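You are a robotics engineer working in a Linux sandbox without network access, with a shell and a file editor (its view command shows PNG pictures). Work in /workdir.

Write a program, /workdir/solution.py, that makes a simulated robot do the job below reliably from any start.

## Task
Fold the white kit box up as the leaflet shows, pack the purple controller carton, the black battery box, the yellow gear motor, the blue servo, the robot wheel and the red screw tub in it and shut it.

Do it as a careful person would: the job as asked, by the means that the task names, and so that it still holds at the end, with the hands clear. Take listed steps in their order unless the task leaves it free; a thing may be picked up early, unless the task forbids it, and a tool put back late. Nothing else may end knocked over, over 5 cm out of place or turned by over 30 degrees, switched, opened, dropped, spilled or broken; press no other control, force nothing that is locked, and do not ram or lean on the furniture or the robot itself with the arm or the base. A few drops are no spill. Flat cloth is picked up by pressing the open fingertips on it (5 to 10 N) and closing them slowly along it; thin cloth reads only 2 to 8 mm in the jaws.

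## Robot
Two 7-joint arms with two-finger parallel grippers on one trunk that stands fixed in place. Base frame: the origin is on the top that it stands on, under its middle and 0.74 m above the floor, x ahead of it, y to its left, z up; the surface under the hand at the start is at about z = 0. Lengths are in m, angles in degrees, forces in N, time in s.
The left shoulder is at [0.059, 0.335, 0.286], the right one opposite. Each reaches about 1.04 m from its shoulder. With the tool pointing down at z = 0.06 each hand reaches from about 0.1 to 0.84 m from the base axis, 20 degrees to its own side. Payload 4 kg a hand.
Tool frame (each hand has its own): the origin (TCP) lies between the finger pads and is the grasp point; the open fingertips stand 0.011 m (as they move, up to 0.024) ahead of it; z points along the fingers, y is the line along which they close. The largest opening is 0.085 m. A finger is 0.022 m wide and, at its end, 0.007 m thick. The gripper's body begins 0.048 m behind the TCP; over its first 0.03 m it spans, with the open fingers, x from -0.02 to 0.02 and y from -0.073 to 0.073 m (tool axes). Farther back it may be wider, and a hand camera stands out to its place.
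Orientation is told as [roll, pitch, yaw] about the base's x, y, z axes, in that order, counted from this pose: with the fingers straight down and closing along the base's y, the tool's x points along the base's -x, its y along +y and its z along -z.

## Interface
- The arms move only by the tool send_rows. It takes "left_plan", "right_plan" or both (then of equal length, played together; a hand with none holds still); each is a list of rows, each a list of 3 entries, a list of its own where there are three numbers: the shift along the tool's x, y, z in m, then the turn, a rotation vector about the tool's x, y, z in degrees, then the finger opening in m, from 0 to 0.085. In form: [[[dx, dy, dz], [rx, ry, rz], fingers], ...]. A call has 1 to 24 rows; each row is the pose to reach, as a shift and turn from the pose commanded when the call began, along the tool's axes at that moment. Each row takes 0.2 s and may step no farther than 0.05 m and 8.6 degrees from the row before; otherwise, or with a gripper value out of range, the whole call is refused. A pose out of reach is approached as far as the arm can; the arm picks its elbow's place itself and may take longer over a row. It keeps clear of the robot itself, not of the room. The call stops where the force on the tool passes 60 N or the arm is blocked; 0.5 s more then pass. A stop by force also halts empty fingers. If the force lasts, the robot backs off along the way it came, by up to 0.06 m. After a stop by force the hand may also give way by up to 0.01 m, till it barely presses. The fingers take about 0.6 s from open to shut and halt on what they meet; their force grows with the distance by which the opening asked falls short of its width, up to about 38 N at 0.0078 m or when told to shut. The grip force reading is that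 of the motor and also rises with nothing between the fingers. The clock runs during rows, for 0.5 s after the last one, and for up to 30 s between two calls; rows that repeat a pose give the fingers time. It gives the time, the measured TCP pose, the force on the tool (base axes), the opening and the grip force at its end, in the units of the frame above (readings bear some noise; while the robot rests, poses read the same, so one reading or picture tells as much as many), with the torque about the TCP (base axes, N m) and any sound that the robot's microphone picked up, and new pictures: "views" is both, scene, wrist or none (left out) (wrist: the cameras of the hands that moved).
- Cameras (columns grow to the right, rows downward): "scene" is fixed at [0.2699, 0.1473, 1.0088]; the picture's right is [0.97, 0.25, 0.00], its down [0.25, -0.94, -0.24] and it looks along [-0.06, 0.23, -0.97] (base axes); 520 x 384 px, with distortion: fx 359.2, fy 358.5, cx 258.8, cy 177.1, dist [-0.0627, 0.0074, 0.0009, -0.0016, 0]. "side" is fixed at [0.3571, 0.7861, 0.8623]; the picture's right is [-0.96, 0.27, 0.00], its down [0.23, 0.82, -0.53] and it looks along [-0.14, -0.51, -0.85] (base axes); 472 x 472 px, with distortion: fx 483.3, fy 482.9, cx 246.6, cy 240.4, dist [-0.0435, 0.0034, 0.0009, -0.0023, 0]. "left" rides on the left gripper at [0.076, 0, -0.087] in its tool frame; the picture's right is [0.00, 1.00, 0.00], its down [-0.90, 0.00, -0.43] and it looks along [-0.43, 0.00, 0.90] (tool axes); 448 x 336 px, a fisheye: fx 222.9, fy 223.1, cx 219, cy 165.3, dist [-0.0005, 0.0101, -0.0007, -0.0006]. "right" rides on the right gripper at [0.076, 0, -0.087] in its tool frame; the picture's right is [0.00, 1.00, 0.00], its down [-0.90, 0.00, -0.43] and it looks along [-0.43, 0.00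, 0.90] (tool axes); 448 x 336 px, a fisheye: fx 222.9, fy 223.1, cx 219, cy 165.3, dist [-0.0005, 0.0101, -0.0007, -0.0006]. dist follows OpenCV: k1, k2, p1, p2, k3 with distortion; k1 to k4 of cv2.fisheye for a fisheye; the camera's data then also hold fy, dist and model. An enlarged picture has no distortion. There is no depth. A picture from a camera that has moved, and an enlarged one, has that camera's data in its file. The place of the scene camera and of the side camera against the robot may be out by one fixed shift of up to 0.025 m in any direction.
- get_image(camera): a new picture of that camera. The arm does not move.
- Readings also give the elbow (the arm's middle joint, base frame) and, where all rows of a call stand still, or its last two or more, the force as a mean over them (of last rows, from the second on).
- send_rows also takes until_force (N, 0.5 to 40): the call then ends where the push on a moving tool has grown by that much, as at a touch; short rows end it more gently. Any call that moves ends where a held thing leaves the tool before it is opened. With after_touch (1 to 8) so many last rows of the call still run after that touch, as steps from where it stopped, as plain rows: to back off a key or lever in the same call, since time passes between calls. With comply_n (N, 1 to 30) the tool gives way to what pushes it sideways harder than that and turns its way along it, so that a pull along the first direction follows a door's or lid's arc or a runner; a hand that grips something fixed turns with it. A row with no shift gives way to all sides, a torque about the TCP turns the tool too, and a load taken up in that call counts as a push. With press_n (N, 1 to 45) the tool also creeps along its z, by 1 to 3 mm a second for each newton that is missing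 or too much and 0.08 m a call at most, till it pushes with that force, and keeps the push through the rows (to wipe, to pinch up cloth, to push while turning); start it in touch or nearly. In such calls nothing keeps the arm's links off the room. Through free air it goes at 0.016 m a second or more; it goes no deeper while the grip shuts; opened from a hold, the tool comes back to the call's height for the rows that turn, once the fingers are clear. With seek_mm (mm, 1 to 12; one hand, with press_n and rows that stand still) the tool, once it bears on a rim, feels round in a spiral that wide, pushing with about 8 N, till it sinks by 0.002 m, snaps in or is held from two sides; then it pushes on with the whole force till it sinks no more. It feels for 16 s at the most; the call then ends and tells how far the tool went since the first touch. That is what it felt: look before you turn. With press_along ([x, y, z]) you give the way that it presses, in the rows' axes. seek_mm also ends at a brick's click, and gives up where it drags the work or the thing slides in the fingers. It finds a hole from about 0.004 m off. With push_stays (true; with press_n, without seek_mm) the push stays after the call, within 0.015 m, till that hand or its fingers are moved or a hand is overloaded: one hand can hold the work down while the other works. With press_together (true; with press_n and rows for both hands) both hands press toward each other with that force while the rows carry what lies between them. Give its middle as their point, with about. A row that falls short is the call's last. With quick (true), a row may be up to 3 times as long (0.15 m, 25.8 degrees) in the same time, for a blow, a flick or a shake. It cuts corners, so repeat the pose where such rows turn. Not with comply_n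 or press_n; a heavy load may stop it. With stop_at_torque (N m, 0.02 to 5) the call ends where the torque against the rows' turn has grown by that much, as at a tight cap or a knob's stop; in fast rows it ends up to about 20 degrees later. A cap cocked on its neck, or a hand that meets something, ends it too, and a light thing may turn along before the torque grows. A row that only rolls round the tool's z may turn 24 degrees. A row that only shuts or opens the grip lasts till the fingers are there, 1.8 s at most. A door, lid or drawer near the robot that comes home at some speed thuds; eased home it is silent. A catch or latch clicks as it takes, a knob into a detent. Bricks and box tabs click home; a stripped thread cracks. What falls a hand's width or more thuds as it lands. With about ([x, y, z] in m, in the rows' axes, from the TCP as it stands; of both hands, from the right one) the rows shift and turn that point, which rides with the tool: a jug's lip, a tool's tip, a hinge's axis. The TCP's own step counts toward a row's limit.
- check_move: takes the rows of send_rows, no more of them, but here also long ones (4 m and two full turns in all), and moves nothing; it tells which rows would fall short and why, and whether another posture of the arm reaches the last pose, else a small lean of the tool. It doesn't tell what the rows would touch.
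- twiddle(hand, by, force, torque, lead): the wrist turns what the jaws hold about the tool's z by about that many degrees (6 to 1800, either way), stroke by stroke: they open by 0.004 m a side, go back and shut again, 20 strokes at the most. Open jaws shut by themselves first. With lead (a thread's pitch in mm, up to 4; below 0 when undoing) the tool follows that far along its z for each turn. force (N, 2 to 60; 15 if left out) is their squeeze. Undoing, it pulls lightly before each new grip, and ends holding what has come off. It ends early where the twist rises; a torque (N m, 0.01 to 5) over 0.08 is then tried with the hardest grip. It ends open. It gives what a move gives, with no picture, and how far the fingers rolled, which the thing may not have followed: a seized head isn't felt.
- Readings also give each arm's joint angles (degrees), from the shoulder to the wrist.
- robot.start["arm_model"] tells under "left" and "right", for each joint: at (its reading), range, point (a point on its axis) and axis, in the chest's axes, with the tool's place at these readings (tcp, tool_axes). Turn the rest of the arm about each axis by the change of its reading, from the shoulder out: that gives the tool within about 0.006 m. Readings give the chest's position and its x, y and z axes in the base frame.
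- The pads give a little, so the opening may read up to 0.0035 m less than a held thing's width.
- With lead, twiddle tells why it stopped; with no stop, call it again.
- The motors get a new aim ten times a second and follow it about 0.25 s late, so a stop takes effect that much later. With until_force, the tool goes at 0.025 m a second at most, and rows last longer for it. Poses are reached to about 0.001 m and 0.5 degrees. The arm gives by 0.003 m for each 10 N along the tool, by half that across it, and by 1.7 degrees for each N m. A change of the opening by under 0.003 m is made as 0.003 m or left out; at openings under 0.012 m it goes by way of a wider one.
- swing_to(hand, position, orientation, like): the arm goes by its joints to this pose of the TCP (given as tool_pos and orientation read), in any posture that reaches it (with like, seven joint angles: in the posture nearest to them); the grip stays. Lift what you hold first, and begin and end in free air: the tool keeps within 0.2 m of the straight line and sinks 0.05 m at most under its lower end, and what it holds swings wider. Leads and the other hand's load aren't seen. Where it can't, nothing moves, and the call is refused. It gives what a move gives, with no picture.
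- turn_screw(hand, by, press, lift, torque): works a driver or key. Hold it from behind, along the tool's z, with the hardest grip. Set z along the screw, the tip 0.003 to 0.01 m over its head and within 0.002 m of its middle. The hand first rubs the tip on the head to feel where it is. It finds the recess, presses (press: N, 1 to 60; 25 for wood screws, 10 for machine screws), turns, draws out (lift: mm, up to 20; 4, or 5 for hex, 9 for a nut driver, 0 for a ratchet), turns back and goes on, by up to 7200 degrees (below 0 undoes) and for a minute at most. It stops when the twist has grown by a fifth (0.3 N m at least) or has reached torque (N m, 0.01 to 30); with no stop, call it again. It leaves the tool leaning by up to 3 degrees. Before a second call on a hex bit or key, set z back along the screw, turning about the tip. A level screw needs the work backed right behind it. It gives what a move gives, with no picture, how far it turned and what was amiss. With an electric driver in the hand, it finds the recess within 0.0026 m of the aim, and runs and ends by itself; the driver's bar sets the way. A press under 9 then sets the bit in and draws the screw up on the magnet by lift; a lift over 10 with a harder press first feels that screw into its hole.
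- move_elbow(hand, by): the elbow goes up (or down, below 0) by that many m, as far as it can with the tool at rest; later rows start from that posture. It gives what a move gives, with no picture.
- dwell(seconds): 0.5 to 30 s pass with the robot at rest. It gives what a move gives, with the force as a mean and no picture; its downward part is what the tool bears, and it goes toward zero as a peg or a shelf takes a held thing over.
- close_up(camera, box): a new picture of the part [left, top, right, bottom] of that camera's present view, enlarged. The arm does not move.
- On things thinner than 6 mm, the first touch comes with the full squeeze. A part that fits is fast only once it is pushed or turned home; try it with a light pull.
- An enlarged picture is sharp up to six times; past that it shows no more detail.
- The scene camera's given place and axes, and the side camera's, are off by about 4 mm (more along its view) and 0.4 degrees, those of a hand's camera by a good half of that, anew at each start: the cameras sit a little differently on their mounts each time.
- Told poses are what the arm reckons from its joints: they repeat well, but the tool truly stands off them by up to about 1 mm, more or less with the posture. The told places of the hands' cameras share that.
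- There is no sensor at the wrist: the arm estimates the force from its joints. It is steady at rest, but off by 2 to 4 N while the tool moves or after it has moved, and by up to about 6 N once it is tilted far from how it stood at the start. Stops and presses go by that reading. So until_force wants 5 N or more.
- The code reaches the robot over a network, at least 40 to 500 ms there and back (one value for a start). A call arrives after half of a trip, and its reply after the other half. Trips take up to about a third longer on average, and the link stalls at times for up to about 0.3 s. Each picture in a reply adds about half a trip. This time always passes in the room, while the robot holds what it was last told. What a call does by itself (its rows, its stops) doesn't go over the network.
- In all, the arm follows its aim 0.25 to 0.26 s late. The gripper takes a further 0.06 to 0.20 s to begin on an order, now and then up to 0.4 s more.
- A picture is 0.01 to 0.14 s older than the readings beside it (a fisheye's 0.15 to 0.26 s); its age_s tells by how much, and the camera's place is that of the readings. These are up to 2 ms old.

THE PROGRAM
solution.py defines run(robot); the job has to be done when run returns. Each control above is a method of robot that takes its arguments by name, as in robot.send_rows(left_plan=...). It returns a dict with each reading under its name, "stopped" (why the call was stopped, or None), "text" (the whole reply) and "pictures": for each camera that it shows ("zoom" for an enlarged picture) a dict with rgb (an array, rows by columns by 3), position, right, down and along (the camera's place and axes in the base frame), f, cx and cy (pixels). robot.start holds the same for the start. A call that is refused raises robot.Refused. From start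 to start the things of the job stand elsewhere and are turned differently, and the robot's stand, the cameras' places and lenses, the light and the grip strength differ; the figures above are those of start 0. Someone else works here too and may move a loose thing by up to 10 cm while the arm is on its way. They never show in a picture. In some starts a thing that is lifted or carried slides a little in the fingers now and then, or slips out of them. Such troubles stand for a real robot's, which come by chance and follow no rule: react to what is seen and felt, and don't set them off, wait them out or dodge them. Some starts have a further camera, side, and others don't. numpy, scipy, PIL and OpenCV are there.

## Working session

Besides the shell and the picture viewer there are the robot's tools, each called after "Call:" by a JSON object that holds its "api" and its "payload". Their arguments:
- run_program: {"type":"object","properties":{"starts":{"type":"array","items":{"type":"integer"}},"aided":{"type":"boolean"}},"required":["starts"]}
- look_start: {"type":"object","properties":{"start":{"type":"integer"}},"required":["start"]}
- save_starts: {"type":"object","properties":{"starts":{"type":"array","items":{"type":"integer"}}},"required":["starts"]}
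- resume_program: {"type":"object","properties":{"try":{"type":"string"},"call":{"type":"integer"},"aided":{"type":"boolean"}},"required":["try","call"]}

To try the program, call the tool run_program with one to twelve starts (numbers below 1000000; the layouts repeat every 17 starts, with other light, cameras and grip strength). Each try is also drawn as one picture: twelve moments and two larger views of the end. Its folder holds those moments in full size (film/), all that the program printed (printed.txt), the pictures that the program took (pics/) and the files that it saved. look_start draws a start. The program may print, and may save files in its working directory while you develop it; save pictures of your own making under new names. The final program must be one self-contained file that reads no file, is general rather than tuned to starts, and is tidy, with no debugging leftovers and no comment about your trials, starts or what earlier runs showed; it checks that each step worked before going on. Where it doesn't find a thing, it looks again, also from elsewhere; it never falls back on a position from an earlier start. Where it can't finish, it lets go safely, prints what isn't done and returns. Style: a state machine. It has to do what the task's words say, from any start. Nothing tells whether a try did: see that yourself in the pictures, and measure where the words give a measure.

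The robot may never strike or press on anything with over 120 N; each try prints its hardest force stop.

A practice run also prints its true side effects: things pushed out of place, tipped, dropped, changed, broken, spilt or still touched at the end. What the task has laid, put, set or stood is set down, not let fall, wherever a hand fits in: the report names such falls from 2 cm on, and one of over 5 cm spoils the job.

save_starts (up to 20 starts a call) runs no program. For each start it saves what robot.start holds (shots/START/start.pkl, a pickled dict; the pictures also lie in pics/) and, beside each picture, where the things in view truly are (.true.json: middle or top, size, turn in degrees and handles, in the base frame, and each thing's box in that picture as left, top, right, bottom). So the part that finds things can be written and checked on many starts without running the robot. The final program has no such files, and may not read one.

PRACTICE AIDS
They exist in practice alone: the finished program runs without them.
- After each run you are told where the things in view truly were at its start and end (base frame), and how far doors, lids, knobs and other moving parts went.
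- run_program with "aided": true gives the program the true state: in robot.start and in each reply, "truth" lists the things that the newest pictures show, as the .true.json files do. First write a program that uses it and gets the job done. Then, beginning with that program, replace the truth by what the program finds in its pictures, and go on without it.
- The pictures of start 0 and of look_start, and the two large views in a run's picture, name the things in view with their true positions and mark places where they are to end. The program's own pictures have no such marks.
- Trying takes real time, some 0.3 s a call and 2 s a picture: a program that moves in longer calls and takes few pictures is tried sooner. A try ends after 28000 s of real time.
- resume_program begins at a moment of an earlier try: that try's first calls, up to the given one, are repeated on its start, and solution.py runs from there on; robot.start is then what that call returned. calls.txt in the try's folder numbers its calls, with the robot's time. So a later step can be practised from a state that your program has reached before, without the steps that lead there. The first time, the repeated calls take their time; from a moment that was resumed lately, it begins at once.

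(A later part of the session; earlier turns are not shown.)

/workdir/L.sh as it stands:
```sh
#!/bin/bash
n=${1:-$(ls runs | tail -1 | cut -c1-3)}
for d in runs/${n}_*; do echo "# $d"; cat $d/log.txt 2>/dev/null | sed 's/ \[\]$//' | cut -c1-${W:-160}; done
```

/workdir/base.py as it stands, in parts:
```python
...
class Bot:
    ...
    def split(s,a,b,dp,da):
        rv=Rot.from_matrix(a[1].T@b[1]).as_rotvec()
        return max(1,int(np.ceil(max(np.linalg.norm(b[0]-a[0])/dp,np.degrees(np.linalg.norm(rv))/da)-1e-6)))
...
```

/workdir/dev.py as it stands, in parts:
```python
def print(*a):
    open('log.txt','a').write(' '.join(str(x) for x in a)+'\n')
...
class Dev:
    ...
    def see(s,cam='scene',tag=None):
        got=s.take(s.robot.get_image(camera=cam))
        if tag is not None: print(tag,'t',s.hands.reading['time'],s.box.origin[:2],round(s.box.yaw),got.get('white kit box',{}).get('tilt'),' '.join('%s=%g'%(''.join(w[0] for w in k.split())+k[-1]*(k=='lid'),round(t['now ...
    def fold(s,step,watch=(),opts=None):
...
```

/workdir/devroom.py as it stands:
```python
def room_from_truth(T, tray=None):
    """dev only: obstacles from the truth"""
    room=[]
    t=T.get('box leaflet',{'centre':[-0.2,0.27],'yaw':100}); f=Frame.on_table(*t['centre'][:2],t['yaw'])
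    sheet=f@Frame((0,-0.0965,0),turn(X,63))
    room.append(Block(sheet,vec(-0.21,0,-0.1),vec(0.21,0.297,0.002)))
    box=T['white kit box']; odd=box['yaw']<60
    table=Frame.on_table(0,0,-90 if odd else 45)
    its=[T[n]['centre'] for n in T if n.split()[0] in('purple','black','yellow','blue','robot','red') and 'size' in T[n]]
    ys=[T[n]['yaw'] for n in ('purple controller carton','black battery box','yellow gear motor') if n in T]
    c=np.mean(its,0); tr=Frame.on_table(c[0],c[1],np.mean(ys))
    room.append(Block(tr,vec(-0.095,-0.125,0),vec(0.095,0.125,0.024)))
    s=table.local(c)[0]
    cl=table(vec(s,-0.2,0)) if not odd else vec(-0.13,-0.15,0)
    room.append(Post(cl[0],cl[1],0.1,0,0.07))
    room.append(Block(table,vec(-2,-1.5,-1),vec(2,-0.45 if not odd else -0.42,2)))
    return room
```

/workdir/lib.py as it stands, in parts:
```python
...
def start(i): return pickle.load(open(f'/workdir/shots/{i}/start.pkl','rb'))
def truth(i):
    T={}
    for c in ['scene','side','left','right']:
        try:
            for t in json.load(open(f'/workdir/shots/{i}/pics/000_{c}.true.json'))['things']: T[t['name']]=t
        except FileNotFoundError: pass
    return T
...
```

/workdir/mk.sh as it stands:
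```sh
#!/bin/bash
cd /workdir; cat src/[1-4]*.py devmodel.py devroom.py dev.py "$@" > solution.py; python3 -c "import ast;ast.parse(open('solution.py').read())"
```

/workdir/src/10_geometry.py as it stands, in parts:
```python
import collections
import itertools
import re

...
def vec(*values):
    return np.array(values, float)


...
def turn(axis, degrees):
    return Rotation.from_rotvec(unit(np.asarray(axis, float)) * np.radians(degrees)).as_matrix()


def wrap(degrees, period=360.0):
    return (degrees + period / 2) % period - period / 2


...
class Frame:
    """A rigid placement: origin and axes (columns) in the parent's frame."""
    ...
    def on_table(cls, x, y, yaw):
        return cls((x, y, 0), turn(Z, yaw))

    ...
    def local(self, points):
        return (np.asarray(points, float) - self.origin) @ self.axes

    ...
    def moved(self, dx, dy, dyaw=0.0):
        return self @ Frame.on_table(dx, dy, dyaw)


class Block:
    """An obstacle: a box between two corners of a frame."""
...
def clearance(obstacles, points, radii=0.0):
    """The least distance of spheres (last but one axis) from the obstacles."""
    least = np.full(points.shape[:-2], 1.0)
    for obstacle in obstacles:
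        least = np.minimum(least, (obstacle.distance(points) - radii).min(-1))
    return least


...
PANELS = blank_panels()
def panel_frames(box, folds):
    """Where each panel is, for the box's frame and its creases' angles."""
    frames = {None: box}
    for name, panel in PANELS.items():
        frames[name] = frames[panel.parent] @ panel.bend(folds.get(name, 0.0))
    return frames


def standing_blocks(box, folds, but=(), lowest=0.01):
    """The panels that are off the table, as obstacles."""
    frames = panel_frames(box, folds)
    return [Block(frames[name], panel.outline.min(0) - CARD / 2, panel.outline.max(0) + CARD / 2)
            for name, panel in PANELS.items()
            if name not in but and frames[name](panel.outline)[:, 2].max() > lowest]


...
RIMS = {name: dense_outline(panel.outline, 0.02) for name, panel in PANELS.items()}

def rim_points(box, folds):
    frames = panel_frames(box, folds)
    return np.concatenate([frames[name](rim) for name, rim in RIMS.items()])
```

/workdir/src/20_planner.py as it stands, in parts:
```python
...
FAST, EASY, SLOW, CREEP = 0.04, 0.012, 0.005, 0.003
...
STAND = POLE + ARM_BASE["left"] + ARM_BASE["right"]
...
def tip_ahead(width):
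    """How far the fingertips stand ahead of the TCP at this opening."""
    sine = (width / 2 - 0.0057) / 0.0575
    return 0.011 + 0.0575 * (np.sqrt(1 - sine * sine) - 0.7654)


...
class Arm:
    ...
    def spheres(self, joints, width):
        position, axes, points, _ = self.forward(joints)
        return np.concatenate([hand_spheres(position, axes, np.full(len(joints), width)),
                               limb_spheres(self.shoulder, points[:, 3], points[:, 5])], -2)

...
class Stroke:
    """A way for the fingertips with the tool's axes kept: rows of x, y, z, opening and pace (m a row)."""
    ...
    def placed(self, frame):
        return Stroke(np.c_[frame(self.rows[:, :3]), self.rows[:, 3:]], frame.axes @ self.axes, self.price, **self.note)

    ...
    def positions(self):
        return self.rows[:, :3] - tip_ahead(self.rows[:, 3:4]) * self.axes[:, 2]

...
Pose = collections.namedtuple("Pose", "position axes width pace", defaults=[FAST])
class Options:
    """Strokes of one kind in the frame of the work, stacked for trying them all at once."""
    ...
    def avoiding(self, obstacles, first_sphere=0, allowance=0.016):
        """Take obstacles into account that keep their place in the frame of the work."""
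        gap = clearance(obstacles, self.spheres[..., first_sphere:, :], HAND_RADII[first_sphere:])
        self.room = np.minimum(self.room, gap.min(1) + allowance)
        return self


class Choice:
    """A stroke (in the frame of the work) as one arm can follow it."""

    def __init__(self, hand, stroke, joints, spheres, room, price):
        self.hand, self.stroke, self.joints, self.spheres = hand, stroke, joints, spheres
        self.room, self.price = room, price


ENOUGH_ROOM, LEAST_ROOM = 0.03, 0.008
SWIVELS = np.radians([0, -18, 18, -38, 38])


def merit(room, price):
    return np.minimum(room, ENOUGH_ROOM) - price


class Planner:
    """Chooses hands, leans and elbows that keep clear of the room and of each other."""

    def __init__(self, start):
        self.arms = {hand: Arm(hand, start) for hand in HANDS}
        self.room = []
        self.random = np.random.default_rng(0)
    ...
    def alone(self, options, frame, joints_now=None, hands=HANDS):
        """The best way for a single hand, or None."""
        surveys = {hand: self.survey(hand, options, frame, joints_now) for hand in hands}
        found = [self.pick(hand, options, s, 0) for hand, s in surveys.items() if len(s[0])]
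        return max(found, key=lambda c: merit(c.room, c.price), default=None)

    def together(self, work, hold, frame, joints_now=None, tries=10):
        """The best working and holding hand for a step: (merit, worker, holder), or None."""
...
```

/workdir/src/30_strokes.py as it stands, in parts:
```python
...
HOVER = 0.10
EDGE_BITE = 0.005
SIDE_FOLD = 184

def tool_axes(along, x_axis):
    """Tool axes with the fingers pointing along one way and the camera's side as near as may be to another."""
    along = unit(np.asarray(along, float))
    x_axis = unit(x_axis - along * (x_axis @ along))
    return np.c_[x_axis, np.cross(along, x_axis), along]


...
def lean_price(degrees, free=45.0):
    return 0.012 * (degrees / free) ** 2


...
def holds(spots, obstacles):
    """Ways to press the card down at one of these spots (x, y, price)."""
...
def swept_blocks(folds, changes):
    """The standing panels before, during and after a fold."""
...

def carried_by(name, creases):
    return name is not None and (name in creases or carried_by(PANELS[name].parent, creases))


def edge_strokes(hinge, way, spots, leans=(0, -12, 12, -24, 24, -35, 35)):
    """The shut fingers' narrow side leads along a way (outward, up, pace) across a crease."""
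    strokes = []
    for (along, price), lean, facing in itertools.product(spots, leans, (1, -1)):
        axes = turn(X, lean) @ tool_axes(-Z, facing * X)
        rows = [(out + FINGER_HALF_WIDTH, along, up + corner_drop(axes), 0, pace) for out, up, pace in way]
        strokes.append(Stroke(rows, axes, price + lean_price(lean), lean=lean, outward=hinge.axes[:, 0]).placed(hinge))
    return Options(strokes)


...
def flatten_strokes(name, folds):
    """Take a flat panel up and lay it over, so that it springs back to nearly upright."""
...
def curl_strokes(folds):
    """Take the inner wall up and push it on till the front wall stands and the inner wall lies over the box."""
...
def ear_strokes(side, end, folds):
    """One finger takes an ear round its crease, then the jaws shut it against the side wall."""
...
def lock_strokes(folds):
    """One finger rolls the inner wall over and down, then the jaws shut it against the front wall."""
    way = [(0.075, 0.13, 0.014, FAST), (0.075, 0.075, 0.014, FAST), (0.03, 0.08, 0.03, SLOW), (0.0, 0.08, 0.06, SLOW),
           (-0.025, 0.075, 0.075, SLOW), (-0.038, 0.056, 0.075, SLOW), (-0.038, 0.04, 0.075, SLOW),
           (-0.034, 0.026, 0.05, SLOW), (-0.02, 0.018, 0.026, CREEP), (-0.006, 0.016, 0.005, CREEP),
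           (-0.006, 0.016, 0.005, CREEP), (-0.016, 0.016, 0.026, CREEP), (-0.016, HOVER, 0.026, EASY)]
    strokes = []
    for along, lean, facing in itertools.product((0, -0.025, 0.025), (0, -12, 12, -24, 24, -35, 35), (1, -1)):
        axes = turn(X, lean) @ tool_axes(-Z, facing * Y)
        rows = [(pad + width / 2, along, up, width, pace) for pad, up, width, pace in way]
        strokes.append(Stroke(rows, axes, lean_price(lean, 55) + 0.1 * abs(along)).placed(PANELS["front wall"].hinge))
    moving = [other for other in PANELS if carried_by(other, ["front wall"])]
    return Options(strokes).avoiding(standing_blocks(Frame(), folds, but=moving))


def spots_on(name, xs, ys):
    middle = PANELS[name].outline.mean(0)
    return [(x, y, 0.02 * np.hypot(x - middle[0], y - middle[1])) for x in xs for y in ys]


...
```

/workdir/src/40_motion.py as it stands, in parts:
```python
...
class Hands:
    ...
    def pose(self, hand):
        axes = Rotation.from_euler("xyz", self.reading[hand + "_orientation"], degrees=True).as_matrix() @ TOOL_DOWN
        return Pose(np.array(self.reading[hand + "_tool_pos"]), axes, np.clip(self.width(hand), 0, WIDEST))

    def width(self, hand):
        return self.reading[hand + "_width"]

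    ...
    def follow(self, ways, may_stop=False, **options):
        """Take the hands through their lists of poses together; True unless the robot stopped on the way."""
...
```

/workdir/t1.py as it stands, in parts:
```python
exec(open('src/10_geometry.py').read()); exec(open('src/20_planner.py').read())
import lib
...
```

```bash
cd /workdir
tail -22 runs/016_start1/calls.txt | tr '\n' ';'
cat > e8.py <<'EOF'
def run(robot):
    d=Dev(robot,1); H=d.hands; h='left'; p=H.pose(h); hinge=d.box@PANELS['front wall'].hinge
    H.aim[h]=p._replace(width=0.026)
    print(hinge.local(p.position+p.axes[:,2]*tip_ahead(0.026)))
    def go(pad,up,w,n=1):
        tip=hinge(vec(pad+w/2,0,up)); r=H.follow({h:[Pose(tip-p.axes[:,2]*tip_ahead(w),p.axes,w,CREEP)]*n})
        d.see(h,'%s lag%s w%.4f g%s'%((pad,up,w),((H.pose(h).position-H.aim[h].position)@hinge.axes*1000).round(1),H.width(h),H.reading[h+'_gripper_force']))
        print([k for k in H.reading if k not in robot.start])
    go(-0.013,0.018,0.014,2)
    go(-0.006,0.023,0.005,3)
    go(-0.004,0.026,0.0,3)
    go(-0.004,0.018,0.0,2)
    go(-0.004,0.013,0.0,2)
    go(-0.016,0.016,0.026,2)
    go(-0.016,0.1,0.026)
    print(H.reading['text'])
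EOF
./mk.sh e8.py
```

```text
82 142.6 s send_rows;83 143.8 s send_rows;84 143.9 s get_image;85 147.5 s swing_to;86 150.4 s swing_to;87 151.7 s send_rows;88 152.9 s send_rows;89 154.3 s send_rows;90 155.2 s send_rows;91 160.4 s send_rows;92 160.5 s get_image;93 162.0 s send_rows;94 162.0 s get_image;95 163.3 s send_rows;96 163.4 s get_image;97 164.4 s send_rows;98 164.5 s get_image;99 165.7 s send_rows;100 165.8 s get_image;101 169.1 s send_rows;102 170.2 s send_rows;103 170.3 s get_image;
```

Call:
{"api": "resume_program", "payload": {"try": "runs/016_start1", "call": 97, "aided": true}}

```text
start 1: the program ran to its end; ended at 180 s after 16 calls; force stops 0; side effects: kit box is still touched; picture: runs/017_start1/film.png
truly, at the start (base frame, m): white kit box middle [0.31, 0.35, 0.001], turned 127.0 degrees; purple controller carton middle [0.608, 0.663, 0.013], turned -115.0 degrees; white kit box inside top [0.31, 0.349, 0.002], turned 127.0 degrees; black battery box middle [0.569, 0.584, 0.013], turned -118.0 degrees; yellow gear motor middle [0.539, 0.697, 0.014], turned -114.0 degrees; blue servo middle [0.502, 0.617, 0.012], turned -117.0 degrees; robot wheel middle [0.471, 0.73, 0.013], turned -113.0 degrees; red screw tub middle [0.432, 0.651, 0.014], turned -116.0 degrees; box leaflet middle [0.548, 0.109, 0.133], turned -137.0 degrees; white kit box left back ear middle [0.308, 0.188, 0.001], turned to 0.0 degrees (shut 90.0, open 0.0); white kit box left lid wing middle [0.222, 0.133, 0.001], turned to 0.0 degrees (shut 90.0, open 0.0); white kit box left side middle [0.388, 0.249, 0.001], turned to 0.0 degrees (shut 90.0, open 0.0); white kit box right front ear middle [0.314, 0.513, 0.001], turned to -0.0 degrees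 (shut 90.0, open 0.0); white kit box back wall middle [0.23, 0.289, 0.001], turned to -0.0 degrees (shut 90.0, open 0.0); white kit box left front ear middle [0.468, 0.311, 0.001], turned to -0.0 degrees (shut 90.0, open 0.0); white kit box right side middle [0.233, 0.451, 0.001], turned to 0.0 degrees (shut 90.0, open 0.0)
truly, at the end (base frame, m): white kit box middle [0.305, 0.361, 0.001], turned 129.0 degrees; purple controller carton middle [0.608, 0.663, 0.013], turned -115.0 degrees; white kit box inside top [0.304, 0.36, 0.002], turned 129.0 degrees; black battery box middle [0.569, 0.584, 0.013], turned -118.0 degrees; yellow gear motor middle [0.539, 0.697, 0.014], turned -114.0 degrees; blue servo middle [0.502, 0.617, 0.012], turned -117.0 degrees; robot wheel middle [0.471, 0.73, 0.013], turned -113.0 degrees; red screw tub middle [0.432, 0.651, 0.014], turned -116.0 degrees; white kit box back wall middle [0.227, 0.297, 0.001], turned to 0.2 degrees (shut 90.0, open 0.0); white kit box wall top middle [0.362, 0.407, 0.055], turned to 76.1 degrees (shut 90.0, open 0.0); white kit box inner wall middle [0.359, 0.405, 0.029], turned to 102.9 degrees (shut 90.0, open 0.0); white kit box left back ear middle [0.296, 0.259, 0.028], turned to 91.3 degrees (shut 90.0, open 0.0); white kit box front wall middle [0.363, 0.408, 0.028], turned to 89.6 degrees (shut 90.0, open 0.0); white kit box right side middle [0.241, 0.44, 0.028], turned to 88.7 degrees (shut 90.0, open 0.0); white kit box right back ear middle [0.157, 0.394, 0.027], turned to -39.4 degrees (shut 90.0, open 0.0); white kit box left front ear middle [0.407, 0.35, 0.028], turned to 89.6 degrees (shut 90.0, open 0.0)
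truly, parts that move: white kit box left back ear turns from 90 (shut) to 0 (open) degrees: 0 at the start, -47.9 to 172 on the way, 91.3 at the end; white kit box left lid wing turns from 90 (shut) to 0 (open) degrees: 0 at the start, 0 to 0.4 on the way, 0.4 at the end; white kit box left side turns from 90 (shut) to 0 (open) degrees: 0 at the start, 0 to 157.6 on the way, 83.3 at the end; white kit box right front ear turns from 90 (shut) to 0 (open) degrees: -0 at the start, -76.8 to 172 on the way, 89.6 at the end; white kit box back wall turns from 90 (shut) to 0 (open) degrees: -0 at the start, -0.6 to 2.1 on the way, 0.2 at the end; white kit box left front ear turns from 90 (shut) to 0 (open) degrees: -0 at the start, -48 to 172.1 on the way, 89.6 at the end; white kit box right side turns from 90 (shut) to 0 (open) degrees: 0 at the start, 0 to 166.1 on the way, 88.7 at the end; white kit box front wall turns from 90 (shut) to 0 (open) degrees: -0 at the start, -3.6 to 91.1 on the way, 89.6 at the end
```

```bash
cd /workdir && W=400 ./L.sh
```

```text
# runs/017_start1
[-0.009  -0.0009  0.0193]
(-0.013, 0.018, 0.014) lag[-0.3 -0.8 -0.3] w0.0155 g8.5 t 165.7 [0.305 0.36 ] 129 0 wt=90 iw=76 fw=89 lfe=90 rfe=90 lbe=91 rs=89
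[]
(-0.006, 0.023, 0.005) lag[ 1.6 -0.1 -0.9] w0.0067 g5.6 t 167.9 [0.306 0.361] 129 1 wt=74 iw=106 fw=90 lfe=90 rfe=90 lbe=91 rs=89
['left_mean force', 'right_mean force']
(-0.004, 0.026, 0.0) lag[ 1.4 -0.3 -1.9] w0.0065 g36.9 t 169.3 [0.306 0.361] 129 2 wt=75 iw=106 fw=90 bw=2 lfe=90 rfe=90 lbe=91 rs=89
['left_mean force', 'right_mean force']
(-0.004, 0.018, 0.0) lag[ 1.9 -0.9  1. ] w0.0065 g36.9 t 170.8 [0.305 0.361] 129 0 wt=76 iw=105 fw=90 lfe=90 rfe=90 lbe=91 rs=89
['left_mean force', 'right_mean force']
(-0.004, 0.013, 0.0) lag[ 1.9 -0.9  6. ] w0.0065 g36.5 t 172.1 [0.305 0.361] 129 0 wt=76 iw=105 fw=90 lfe=90 rfe=90 lbe=91 rs=89
['left_mean force', 'right_mean force']
(-0.016, 0.016, 0.026) lag[ 0.9 -0.9 -0.7] w0.0265 g0.0 t 173.2 [0.305 0.361] 129 0 iw=103 fw=90 wt=76 lfe=90 rfe=90 lbe=91 rs=89
['left_mean force', 'right_mean force']
(-0.016, 0.1, 0.026) lag[ 0.6 -0.8  0. ] w0.0265 g0.2 t 180.1 [0.305 0.361] 129 0 wt=76 iw=103 lbe=91 fw=90 rs=89 rbe=-39 lfe=90
['left_mean force', 'right_mean force']
time: 180.1
left_tool_pos: [0.3651, 0.4011, 0.1235]
left_orientation: [-0.2, -11.9, 129.2]
left_wrist_force: [-0.5, -0.7, -1.9]
left_ft_torque: [0.3, -0.2, -0.02]
left_width: 0.0265
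left_gripper_force: 0.2
left_joint angles: [-4.6, 21.7, -1.2, 121.1, 14.6, 45.0, 43.3]
left_elbow: [0.215, 0.3479, 0.6769]
right_tool_pos: [0.2457, 0.3395, 0.0278]
right_orientation: [-0.3, -30.8, 84.5]
right_wrist_force: [-0.4, -2.7, 15.4]
right_ft_torque: [0.07, -0.05, 0.19]
right_width: 0.0
right_gripper_force: 26.6
right_joint angles: [50.7, 61.0, -38.6, 85.8, 73.8, 23.2, 135.7]
right_elbow: [0.297, -0.0511, 0.493]
left joints allow a turn about the tool's z of: [200.0, -280.0]
chest position: [0.0001, -0.0001, 0.2858]
chest axes: [[1.0, 0.0, 0.0001], [0.0, 1.0, 0.0002], [-0.0001, -0.0002, 1.0]]
```

```bash
cd /workdir && python3 - <<'EOF'
s=open('src/30_strokes.py').read()
# lock: lift while squeezing
s=s.replace('''           (-0.034, 0.026, 0.05, SLOW), (-0.02, 0.018, 0.026, CREEP), (-0.006, 0.016, 0.005, CREEP),
           (-0.006, 0.016, 0.005, CREEP), (-0.016, 0.016, 0.026, CREEP), (-0.016, HOVER, 0.026, EASY)]''','''           (-0.034, 0.026, 0.05, SLOW), (-0.02, 0.018, 0.026, CREEP), (-0.013, 0.018, 0.014, CREEP),
           (-0.006, 0.023, 0.005, 0.002), (-0.005, 0.024, 0.0, CREEP), (-0.005, 0.017, 0.0, CREEP),
           (-0.016, 0.017, 0.026, CREEP), (-0.016, HOVER, 0.026, EASY)]''')
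s=s.replace("SIDE_FOLD = 184","SIDE_FOLD = 180")
a=s.index('def spots_on')
s=s[:a]+'''def spots_on(name, xs, ys, price=0.0):
    middle = PANELS[name].outline.mean(0)
    return [(x, y, price + 0.02 * np.hypot(x - middle[0], y - middle[1])) for x in xs for y in ys]


FLOOR_SPOTS = spots_on("floor", (-0.075, -0.03, 0.03, 0.075), (-0.05, 0, 0.05))
BACK_SPOTS = spots_on("back wall", (-0.06, 0, 0.06), (0.105,), 0.004)
LID_SPOTS = spots_on("lid", (-0.075, -0.03, 0.03, 0.075), (0.15, 0.2, 0.25))

SIDES = ("left side", "right side")
EARS = ("left front ear", "right front ear", "left back ear", "right back ear")
LID_FLAPS = ("left wing", "right wing", "tuck flap")
STAGES = (SIDES, EARS, ("front wall",), ("inner wall",), LID_FLAPS)


def folded(step):
    """The creases as a fold leaves them."""
    if step == "front wall":
        return {"front wall": 45, "wall top": 28, "inner wall": 10}
    if step == "inner wall":
        return {"front wall": 90, "wall top": 80, "inner wall": 100}
    if step in SIDES:
        return {step: 86, step[:-4] + "front ear": -38, step[:-4] + "back ear": -38}
    return {step: 90}


class Fold:
    """What a fold asks for: the two hands' options, the room the card sweeps and the table under it."""

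    def __init__(self, step, folds):
        self.step, words = step, step.split()
        if step in EARS:
            self.work, spots = ear_strokes(*words[:2], folds), FLOOR_SPOTS + BACK_SPOTS
            changes = [{step: angle} for angle in (-45, 0, 45, 90, 135, 175)]
        elif step == "front wall":
            self.work, spots = curl_strokes(folds), FLOOR_SPOTS
            changes = [{"front wall": angle, "wall top": 50, "inner wall": 20} for angle in (0, 45, 90)]
        elif step == "inner wall":
            self.work, spots = lock_strokes(folds), FLOOR_SPOTS
            changes = [{"front wall": 90, "wall top": angle, "inner wall": angle} for angle in (20, 45, 65, 90)]
        else:
            self.work, spots = flatten_strokes(step, folds), FLOOR_SPOTS if step in SIDES else LID_SPOTS
            changes = [{step: angle} for angle in (20, 55, 90, 135, 172)]
            if step in SIDES:
                changes += [folded(step), {step: 165, words[0] + " front ear": -80, words[0] + " back ear": -80}]
        self.hold = holds(spots, swept_blocks(folds, changes))
        self.sweep = np.concatenate([rim_points(Frame(), {**folds, **change}, moved_by=change) for change in changes])
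        self.rough = self.work.thinned(16), self.hold.thinned(110)


def wall_grips(folds):
    """Ways to take hold of a standing wall."""
    walls = [(name, along) for name in SIDES if folds.get(name, 0) > 60 for along in (0, -0.04, 0.04)]
    walls += [("front wall", along) for along in (0, -0.06, 0.06) if folds.get("inner wall", 0) > 80]
    strokes = []
    for (name, along), lean, facing in itertools.product(walls, (0, -18, 18, -36, 36), (1, -1)):
        out = -0.0024 if name == "front wall" else 0.0
        rows = [(out, along, HOVER, 0.036, FAST), (out, along, 0.026, 0.036, EASY), (out, along, 0.026, 0, SLOW)]
        strokes.append(Stroke(rows, turn(X, lean) @ tool_axes(-Z, facing * Y), lean_price(lean, 70) + 0.05 * abs(along),
                              wall=name).placed(PANELS[name].hinge))
    held = {name for name, _ in walls} | {"inner wall", "wall top"}
    return Options(strokes).avoiding(standing_blocks(Frame(), folds, but=held)) if strokes else None


'''
open('src/30_strokes.py','w').write(s)

g=open('src/10_geometry.py').read()
g=g.replace('''def rim_points(box, folds):
    frames = panel_frames(box, folds)
    return np.concatenate([frames[name](rim) for name, rim in RIMS.items()])
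''','''def carried_by(name, creases):
    return name is not None and (name in creases or carried_by(PANELS[name].parent, creases))


def rim_points(box, folds, moved_by=("floor",)):
    frames = panel_frames(box, folds)
    return np.concatenate([frames[name](rim) for name, rim in RIMS.items() if carried_by(name, moved_by)])
''')
open('src/10_geometry.py','w').write(g)
s=open('src/30_strokes.py').read()
a=s.index('def carried_by'); b=s.index('def edge_strokes')
open('src/30_strokes.py','w').write(s[:a]+s[b:])

p=open('src/20_planner.py').read()
p=p.replace('''        self.room = np.minimum(self.room, gap.min(1) + allowance)
        return self
''','''        self.room = np.minimum(self.room, gap.min(1) + allowance)
        return self

    def thinned(self, count):
        """A few of the options that differ most from each other."""
        good = np.flatnonzero(self.room > LEAST_ROOM)
        marks = self.spheres[good, -1][:, [0, 16, 17]].reshape(len(good), 9)
        chosen, distance = [], 1.0 - self.prices[good]
        while len(chosen) < min(count, len(good)):
            chosen.append(np.argmax(distance - 4 * self.prices[good]))
            distance = np.minimum(distance, np.linalg.norm(marks - marks[chosen[-1]], axis=1))
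        few, index = copy.copy(self), good[chosen]
        few.strokes = [self.strokes[i] for i in index]
        for name in ("positions", "axes", "prices", "spheres", "room"):
            setattr(few, name, getattr(self, name)[index])
        return few

    def carried(self, frames):
        """The options in the base frame, with their last pose taken along through frames and lifted off there."""
        moving = copy.copy(self)
        parts = [(frames[0], slice(None))] + [(frame, slice(-1, None)) for frame in frames[1:]] + [(frames[-1], slice(1))]
        moving.positions = np.concatenate([frame(self.positions[:, part]) for frame, part in parts], 1)
        moving.axes = np.concatenate([frame.axes @ self.axes[:, part] for frame, part in parts], 1)
        moving.spheres = np.concatenate([frame(self.spheres[:, part]) for frame, part in parts], 1)
        return moving
''')
open('src/20_planner.py','w').write(p)
g=open('src/10_geometry.py').read().replace('import collections\n','import collections\nimport copy\n',1)
open('src/10_geometry.py','w').write(g)
EOF
cat > src/35_placing.py <<'EOF'
# ---------------------------------------------------------------- where the box should lie

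GOOD_MERIT, CARD_MARGIN = 0.008, 0.012
FLOOR_CORNERS = PANELS["floor"].outline


def slide_frames(start, goal, step=0.02):
    """The box's frames on its way from start to goal."""
    swing = wrap(goal.yaw - start.yaw)
    count = int(max(np.linalg.norm(goal.origin - start.origin), 0.3 * np.radians(abs(swing))) / step) + 2
    return [Frame.on_table(*(start.origin + share * (goal.origin - start.origin))[:2], start.yaw + share * swing)
            for share in np.linspace(0, 1, count)]


def placed_all(frames, points):
    return np.array([frame(points) for frame in frames])


class Placer:
    """Judges where on the table the box gives the arms room for what comes next."""

    def __init__(self, planner):
        self.planner, self.table, self.folds_ahead, folds = planner, None, {}, {}
        for step in itertools.chain(*STAGES):
            self.folds_ahead[step] = Fold(step, folds)
            folds.update(folded(step))

    def card_room(self, points):
        """How far rows of card points are from things; what lies flat passes under the robot's feet."""
        raised = points[..., 2].max(0) > 0.006
        room = clearance(self.planner.room, points)
        return np.minimum(room, clearance(STAND, points[:, raised])) if raised.any() else room

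    def footing(self, frames, points=FLOOR_CORNERS):
        return -self.table.distance(placed_all(frames, points) * (1, 1, 0)).max(-1)

    def plan(self, fold, box, joints_now=None, rough=False):
        """The hands' parts in a fold where the box lies, or None."""
        if self.card_room(box(fold.sweep)[None])[0] < 0.006 or self.footing([box], fold.sweep[:len(fold.sweep) // 8])[0] < 0.0:
            return None
        if rough:
            return self.planner.together(*fold.rough, box, tries=3)
        return self.planner.together(fold.work, fold.hold, box, joints_now)

    def prospect(self, box, stages):
        """About how many of the coming folds can be made where the box lies, the good ones counting more."""
        total = 0.0
        for stage in stages:
            plans = [self.plan(self.folds_ahead[step], box, rough=True) for step in stage]
            merits = [plan[0] for plan in plans if plan and plan[0] > GOOD_MERIT - 0.006]
            total += sum(0.6 + 20 * m for m in merits)
            if len(merits) < len(stage):
                break
        return total

    def way_is_free(self, frames, rim):
        room = np.minimum(self.card_room(placed_all(frames, rim)), self.footing(frames))
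        return room[-1] > CARD_MARGIN and room.min() > min(CARD_MARGIN, room[0]) - 0.003

    def candidates(self, box, around, rim, reach, swing, count):
        """Places near another that the box can be slid to."""
        random, found = self.planner.random, []
        for _ in range(40):
            tries = [around.moved(*spread) for spread in random.normal(0, 1, (100, 3)) * (reach, reach, swing)]
            fit = np.minimum(self.card_room(placed_all(tries, rim)), self.footing(tries)) > CARD_MARGIN
            found += [goal for goal, ok in zip(tries, fit) if ok and self.way_is_free(slide_frames(box, goal), rim)]
            if len(found) >= count:
                break
        return found[:count]

    def move(self, box, folds, worth, joints_now=None, extra=()):
        """The best place to take the box to and how: (frames, choice), or None."""
        grips, rim = wall_grips(folds), rim_points(Frame(), folds)
        swing = 45 if grips else 0
        grips = grips or holds(FLOOR_SPOTS, [])
        few, rated = grips.thinned(24), []

        def rate(goals):
            for goal in goals:
                frames = slide_frames(box, goal, 0.06)
                if self.planner.alone(few.carried(frames), Frame()):
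                    rated.append((worth(goal) - 0.02 * len(frames), goal))
            rated.sort(key=lambda entry: -entry[0])

        rate(self.candidates(box, box, rim, 0.11, swing, 70))
        for _, goal in rated[:3]:
            rate(self.candidates(box, goal, rim, 0.025, swing / 5, 8))
        for value, goal in rated[:5]:
            choice = self.planner.alone(grips.carried(slide_frames(box, goal, 0.06)), Frame(), joints_now)
            if choice:
                return value, goal, choice
        return None


EOF
python3 - <<'EOF'
d=open('/workdir/devroom.py').read()
d+='''def table_from_truth(T):
    if T['white kit box']['yaw']<60: return Block(Frame(),vec(-0.42,-0.4,-1),vec(0.37,1.2,1))
    return Block(Frame.on_table(0,0,45),vec(-0.8,-0.45,-1),vec(1.0,0.245,1))
'''
open('/workdir/devroom.py','w').write(d)
EOF
cat > t4.py <<'EOF'
import glob,sys,time
for f in sorted(glob.glob('src/[123]*.py'))+['devroom.py']: exec(open(f).read())
import lib
pc=None
for i in map(int,sys.argv[1:]):
    st=lib.start(i); T=lib.truth(i); pl=Planner(st); pl.room=room_from_truth(T); b=T['white kit box']; box=Frame.on_table(*b['centre'][:2],b['yaw'])
    pc=pc or Placer(pl); pc.planner=pl; pc.table=table_from_truth(T)
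    stages=[list(s) for s in STAGES]; folds={}; out=[]; t0=time.time(); moves=0
    while stages:
        plans=[(pc.plan(Fold(s,folds),box),s) for s in stages[0]]
        plans=[p for p in plans if p[0] and p[0][0]>GOOD_MERIT-0.006*moves]
        if plans:
            p,s=max(plans,key=lambda p:p[0][0]); out.append('%s:%s%d'%(''.join(w[0] for w in s.split()),p[1].hand[0],p[0]*1000))
            stages[0].remove(s); folds.update(folded(s)); stages=[s for s in stages if s]; moves=0; continue
        m=pc.move(box,folds,lambda g:pc.prospect(g,stages))
        moves+=1
        if m is None or moves>2: out.append('STUCK'); break
        out.append('[%.1f %s %d,%d,%d]'%(m[0],m[2].hand[0],*((m[1].origin-box.origin)[:2]*100),wrap(m[1].yaw-box.yaw))); box=m[1]
    print(i,' '.join(out),round(time.time()-t0),flush=True)
EOF
export OMP_NUM_THREADS=1 OPENBLAS_NUM_THREADS=1; (timeout 560 python3 t4.py 0 1 2 5 9 10 > o1.txt 2>&1 &  timeout 560 python3 t4.py 4 6 8 12 13 16 > o2.txt 2>&1; wait); cat o1.txt o2.txt
```

```text
0 [1.0 r -16,-3,0] ls:r25 [3.3 r -3,-11,8] rs:l18 lfe:r24 rbe:r10 [0.9 r 1,9,11] lbe:r19 [-0.0 r -5,-3,-6] [-0.0 r 3,2,-4] STUCK 14
1 ls:r24 rs:l18 lbe:r28 rfe:l28 lfe:l26 rbe:l9 fw:l25 iw:l21 lw:r23 [1.9 l -5,-4,36] rw:r24 [0.9 l 4,1,-9] tf:r8 21
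2 rs:l25 ls:r24 lbe:r28 rfe:l28 lfe:l25 rbe:l22 fw:l20 iw:l22 lw:r19 [1.9 l 8,3,7] tf:r25 rw:l20 13
5 [1.0 r -1,4,0] ls:r21 [3.3 r -9,-4,14] rs:l18 lfe:r23 rbe:r13 [1.0 r 3,9,14] lbe:r20 [-0.0 r -1,-3,-8] [-0.0 r -3,0,-2] STUCK 14
9 [1.1 r -11,0,0] ls:r26 [2.3 r -5,-10,15] rs:l16 lfe:l20 rfe:l11 [4.3 r 9,5,-42] rbe:l23 [4.3 r -4,-6,30] lbe:r3 [3.1 r 5,-3,-5] fw:l8 [2.8 l 9,18,-15] iw:l20 lw:r24 rw:r22 [0.8 r 1,3,26] [0.8 r 0,0,2] tf:l0 45
10 rs:r15 [3.6 r 6,31,-19] ls:l18 lbe:l26 rfe:r24 lfe:l15 [5.5 l 2,-11,48] rbe:l26 fw:r22 iw:r22 rw:l20 lw:l19 tf:l19 12
4 ls:r25 rs:l24 lbe:r28 rfe:l28 lfe:r22 rbe:l19 fw:l17 iw:l17 lw:r16 [1.9 l 0,-11,42] rw:r14 tf:r13 13
6 ls:r26 [6.4 r 0,0,-51] rs:l18 lbe:r28 rfe:l28 lfe:r24 rbe:l19 fw:l16 iw:l16 lw:r10 [1.8 l 2,-4,45] rw:r22 tf:r15 17
8 ls:l10 [2.1 l -9,-11,-4] rs:r10 [6.8 l 8,10,-2] lbe:r23 rfe:l20 lfe:l14 [3.7 r -8,-3,-13] rbe:l23 fw:r14 iw:r14 rw:l14 [1.6 r -1,-10,13] lw:l14 [0.8 l 18,20,10] tf:r16 38
12 [1.0 r 0,4,0] ls:r23 [3.2 r -7,-10,0] rs:r19 lfe:r13 rbe:r11 [0.7 r -4,0,13] rfe:l8 [-0.0 r -3,-3,7] [0.6 r 1,-2,-30] lbe:r8 [-0.0 r 0,2,-4] [-0.0 r 1,-1,10] STUCK 18
13 [1.0 r 2,4,0] ls:r23 [3.3 l -6,-10,-5] rs:l4 rbe:r21 lfe:r17 rfe:r10 [3.5 l 8,8,28] lbe:r21 fw:l22 iw:l15 [1.9 l 10,3,-16] rw:r22 lw:r19 [0.6 r -22,-7,50] tf:l6 24
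16 ls:l9 [2.9 l -4,-7,0] rs:r8 lfe:r12 [5.8 r 1,9,0] lbe:r25 rbe:r12 rfe:l8 fw:l22 iw:r17 rw:r17 [1.8 r 13,3,-22] lw:r25 tf:r16 25
```

```bash
cd /workdir && ls -la . src runs && cat mk.sh L.sh
```

```text
.:
total 224
drwxr-xr-x  8 agent agent  4096 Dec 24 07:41 .
drwxr-xr-x 22 root  root   4096 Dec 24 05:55 ..
-rwxr-xr-x  1 agent agent   163 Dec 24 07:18 L.sh
-rw-r--r--  1 agent agent  7058 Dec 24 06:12 base.py
-rw-r--r--  1 agent agent  3184 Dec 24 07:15 dev.py
-rw-r--r--  1 agent agent 16412 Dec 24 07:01 devmodel.py
-rw-r--r--  1 agent agent  1199 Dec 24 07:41 devroom.py
-rw-r--r--  1 agent agent   472 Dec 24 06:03 e1.py
-rw-r--r--  1 agent agent  1040 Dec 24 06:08 e2.py
-rw-r--r--  1 agent agent   272 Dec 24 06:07 e2b.py
-rw-r--r--  1 agent agent  1074 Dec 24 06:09 e3.py
-rw-r--r--  1 agent agent  1450 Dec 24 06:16 e4.py
-rw-r--r--  1 agent agent   730 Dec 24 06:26 e5.py
-rw-r--r--  1 agent agent   675 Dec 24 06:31 e6.py
-rw-r--r--  1 agent agent   383 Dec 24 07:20 e7.py
-rw-r--r--  1 agent agent   786 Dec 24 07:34 e8.py
-rw-r--r--  1 agent agent   938 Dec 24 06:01 geo0.py
-rw-r--r--  1 agent agent  1901 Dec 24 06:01 lib.py
-rwxr-xr-x  1 agent agent   155 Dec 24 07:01 mk.sh
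-rw-r--r--  1 agent agent   839 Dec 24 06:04 mos.py
-rw-r--r--  1 agent agent   812 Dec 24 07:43 o1.txt
-rw-r--r--  1 agent agent   862 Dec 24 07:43 o2.txt
drwxr-xr-x  2 agent agent  4096 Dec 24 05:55 pics
drwxr-xr-x 22 agent agent  4096 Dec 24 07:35 runs
-rw-r--r--  1 agent agent   753 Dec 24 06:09 sheet.py
drwxr-xr-x 19 agent agent  4096 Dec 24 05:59 shots
-rw-r--r--  1 agent agent 62926 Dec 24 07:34 solution.py
drwxr-xr-x  2 agent agent  4096 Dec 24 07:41 src
drwxr-xr-x  3 agent agent  4096 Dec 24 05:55 start0
-rw-r--r--  1 agent agent   536 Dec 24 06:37 t1.py
-rw-r--r--  1 agent agent   810 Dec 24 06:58 t2.py
-rw-r--r--  1 agent agent   571 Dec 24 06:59 t3.py
-rw-r--r--  1 agent agent  1194 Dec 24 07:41 t4.py
-rw-r--r--  1 agent agent   653 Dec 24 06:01 top.py
drwxr-xr-x  2 agent agent  4096 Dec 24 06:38 v

runs:
total 88
drwxr-xr-x 22 agent agent 4096 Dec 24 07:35 .
drwxr-xr-x  8 agent agent 4096 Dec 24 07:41 ..
drwxr-xr-x  4 agent agent 4096 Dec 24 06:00 002_start13
drwxr-xr-x  4 agent agent 4096 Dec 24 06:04 003_start6
drwxr-xr-x  4 agent agent 4096 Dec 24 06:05 004_start1
drwxr-xr-x  4 agent agent 4096 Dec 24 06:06 005_start1
drwxr-xr-x  4 agent agent 4096 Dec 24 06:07 006_start1
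drwxr-xr-x  4 agent agent 4096 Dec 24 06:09 007_start1
drwxr-xr-x  4 agent agent 4096 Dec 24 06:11 008_start1
drwxr-xr-x  4 agent agent 4096 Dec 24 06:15 009_start1
drwxr-xr-x  4 agent agent 4096 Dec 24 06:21 010_start1
drwxr-xr-x  4 agent agent 4096 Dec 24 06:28 011_start12
drwxr-xr-x  4 agent agent 4096 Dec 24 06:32 012_start12
drwxr-xr-x  4 agent agent 4096 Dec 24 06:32 012_start13
drwxr-xr-x  4 agent agent 4096 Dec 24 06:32 012_start5
drwxr-xr-x  4 agent agent 4096 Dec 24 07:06 013_start1
drwxr-xr-x  4 agent agent 4096 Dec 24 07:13 014_start1
drwxr-xr-x  4 agent agent 4096 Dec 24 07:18 015_start1
drwxr-xr-x  4 agent agent 4096 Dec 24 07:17 015_start14
drwxr-xr-x  4 agent agent 4096 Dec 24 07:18 015_start3
drwxr-xr-x  4 agent agent 4096 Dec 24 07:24 016_start1
drwxr-xr-x  4 agent agent 4096 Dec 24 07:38 017_start1

src:
total 64
drwxr-xr-x 2 agent agent  4096 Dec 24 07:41 .
drwxr-xr-x 8 agent agent  4096 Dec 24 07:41 ..
-rw-r--r-- 1 agent agent  7047 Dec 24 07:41 10_geometry.py
-rw-r--r-- 1 agent agent 18923 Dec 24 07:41 20_planner.py
-rw-r--r-- 1 agent agent 10851 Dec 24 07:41 30_strokes.py
-rw-r--r-- 1 agent agent  4363 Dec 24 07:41 35_placing.py
-rw-r--r-- 1 agent agent  7660 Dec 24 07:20 40_motion.py
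#!/bin/bash
cd /workdir; cat src/[1-4]*.py devmodel.py devroom.py dev.py "$@" > solution.py; python3 -c "import ast;ast.parse(open('solution.py').read())"
#!/bin/bash
n=${1:-$(ls runs | tail -1 | cut -c1-3)}
for d in runs/${n}_*; do echo "# $d"; cat $d/log.txt 2>/dev/null | sed 's/ \[\]$//' | cut -c1-${W:-160}; done
```

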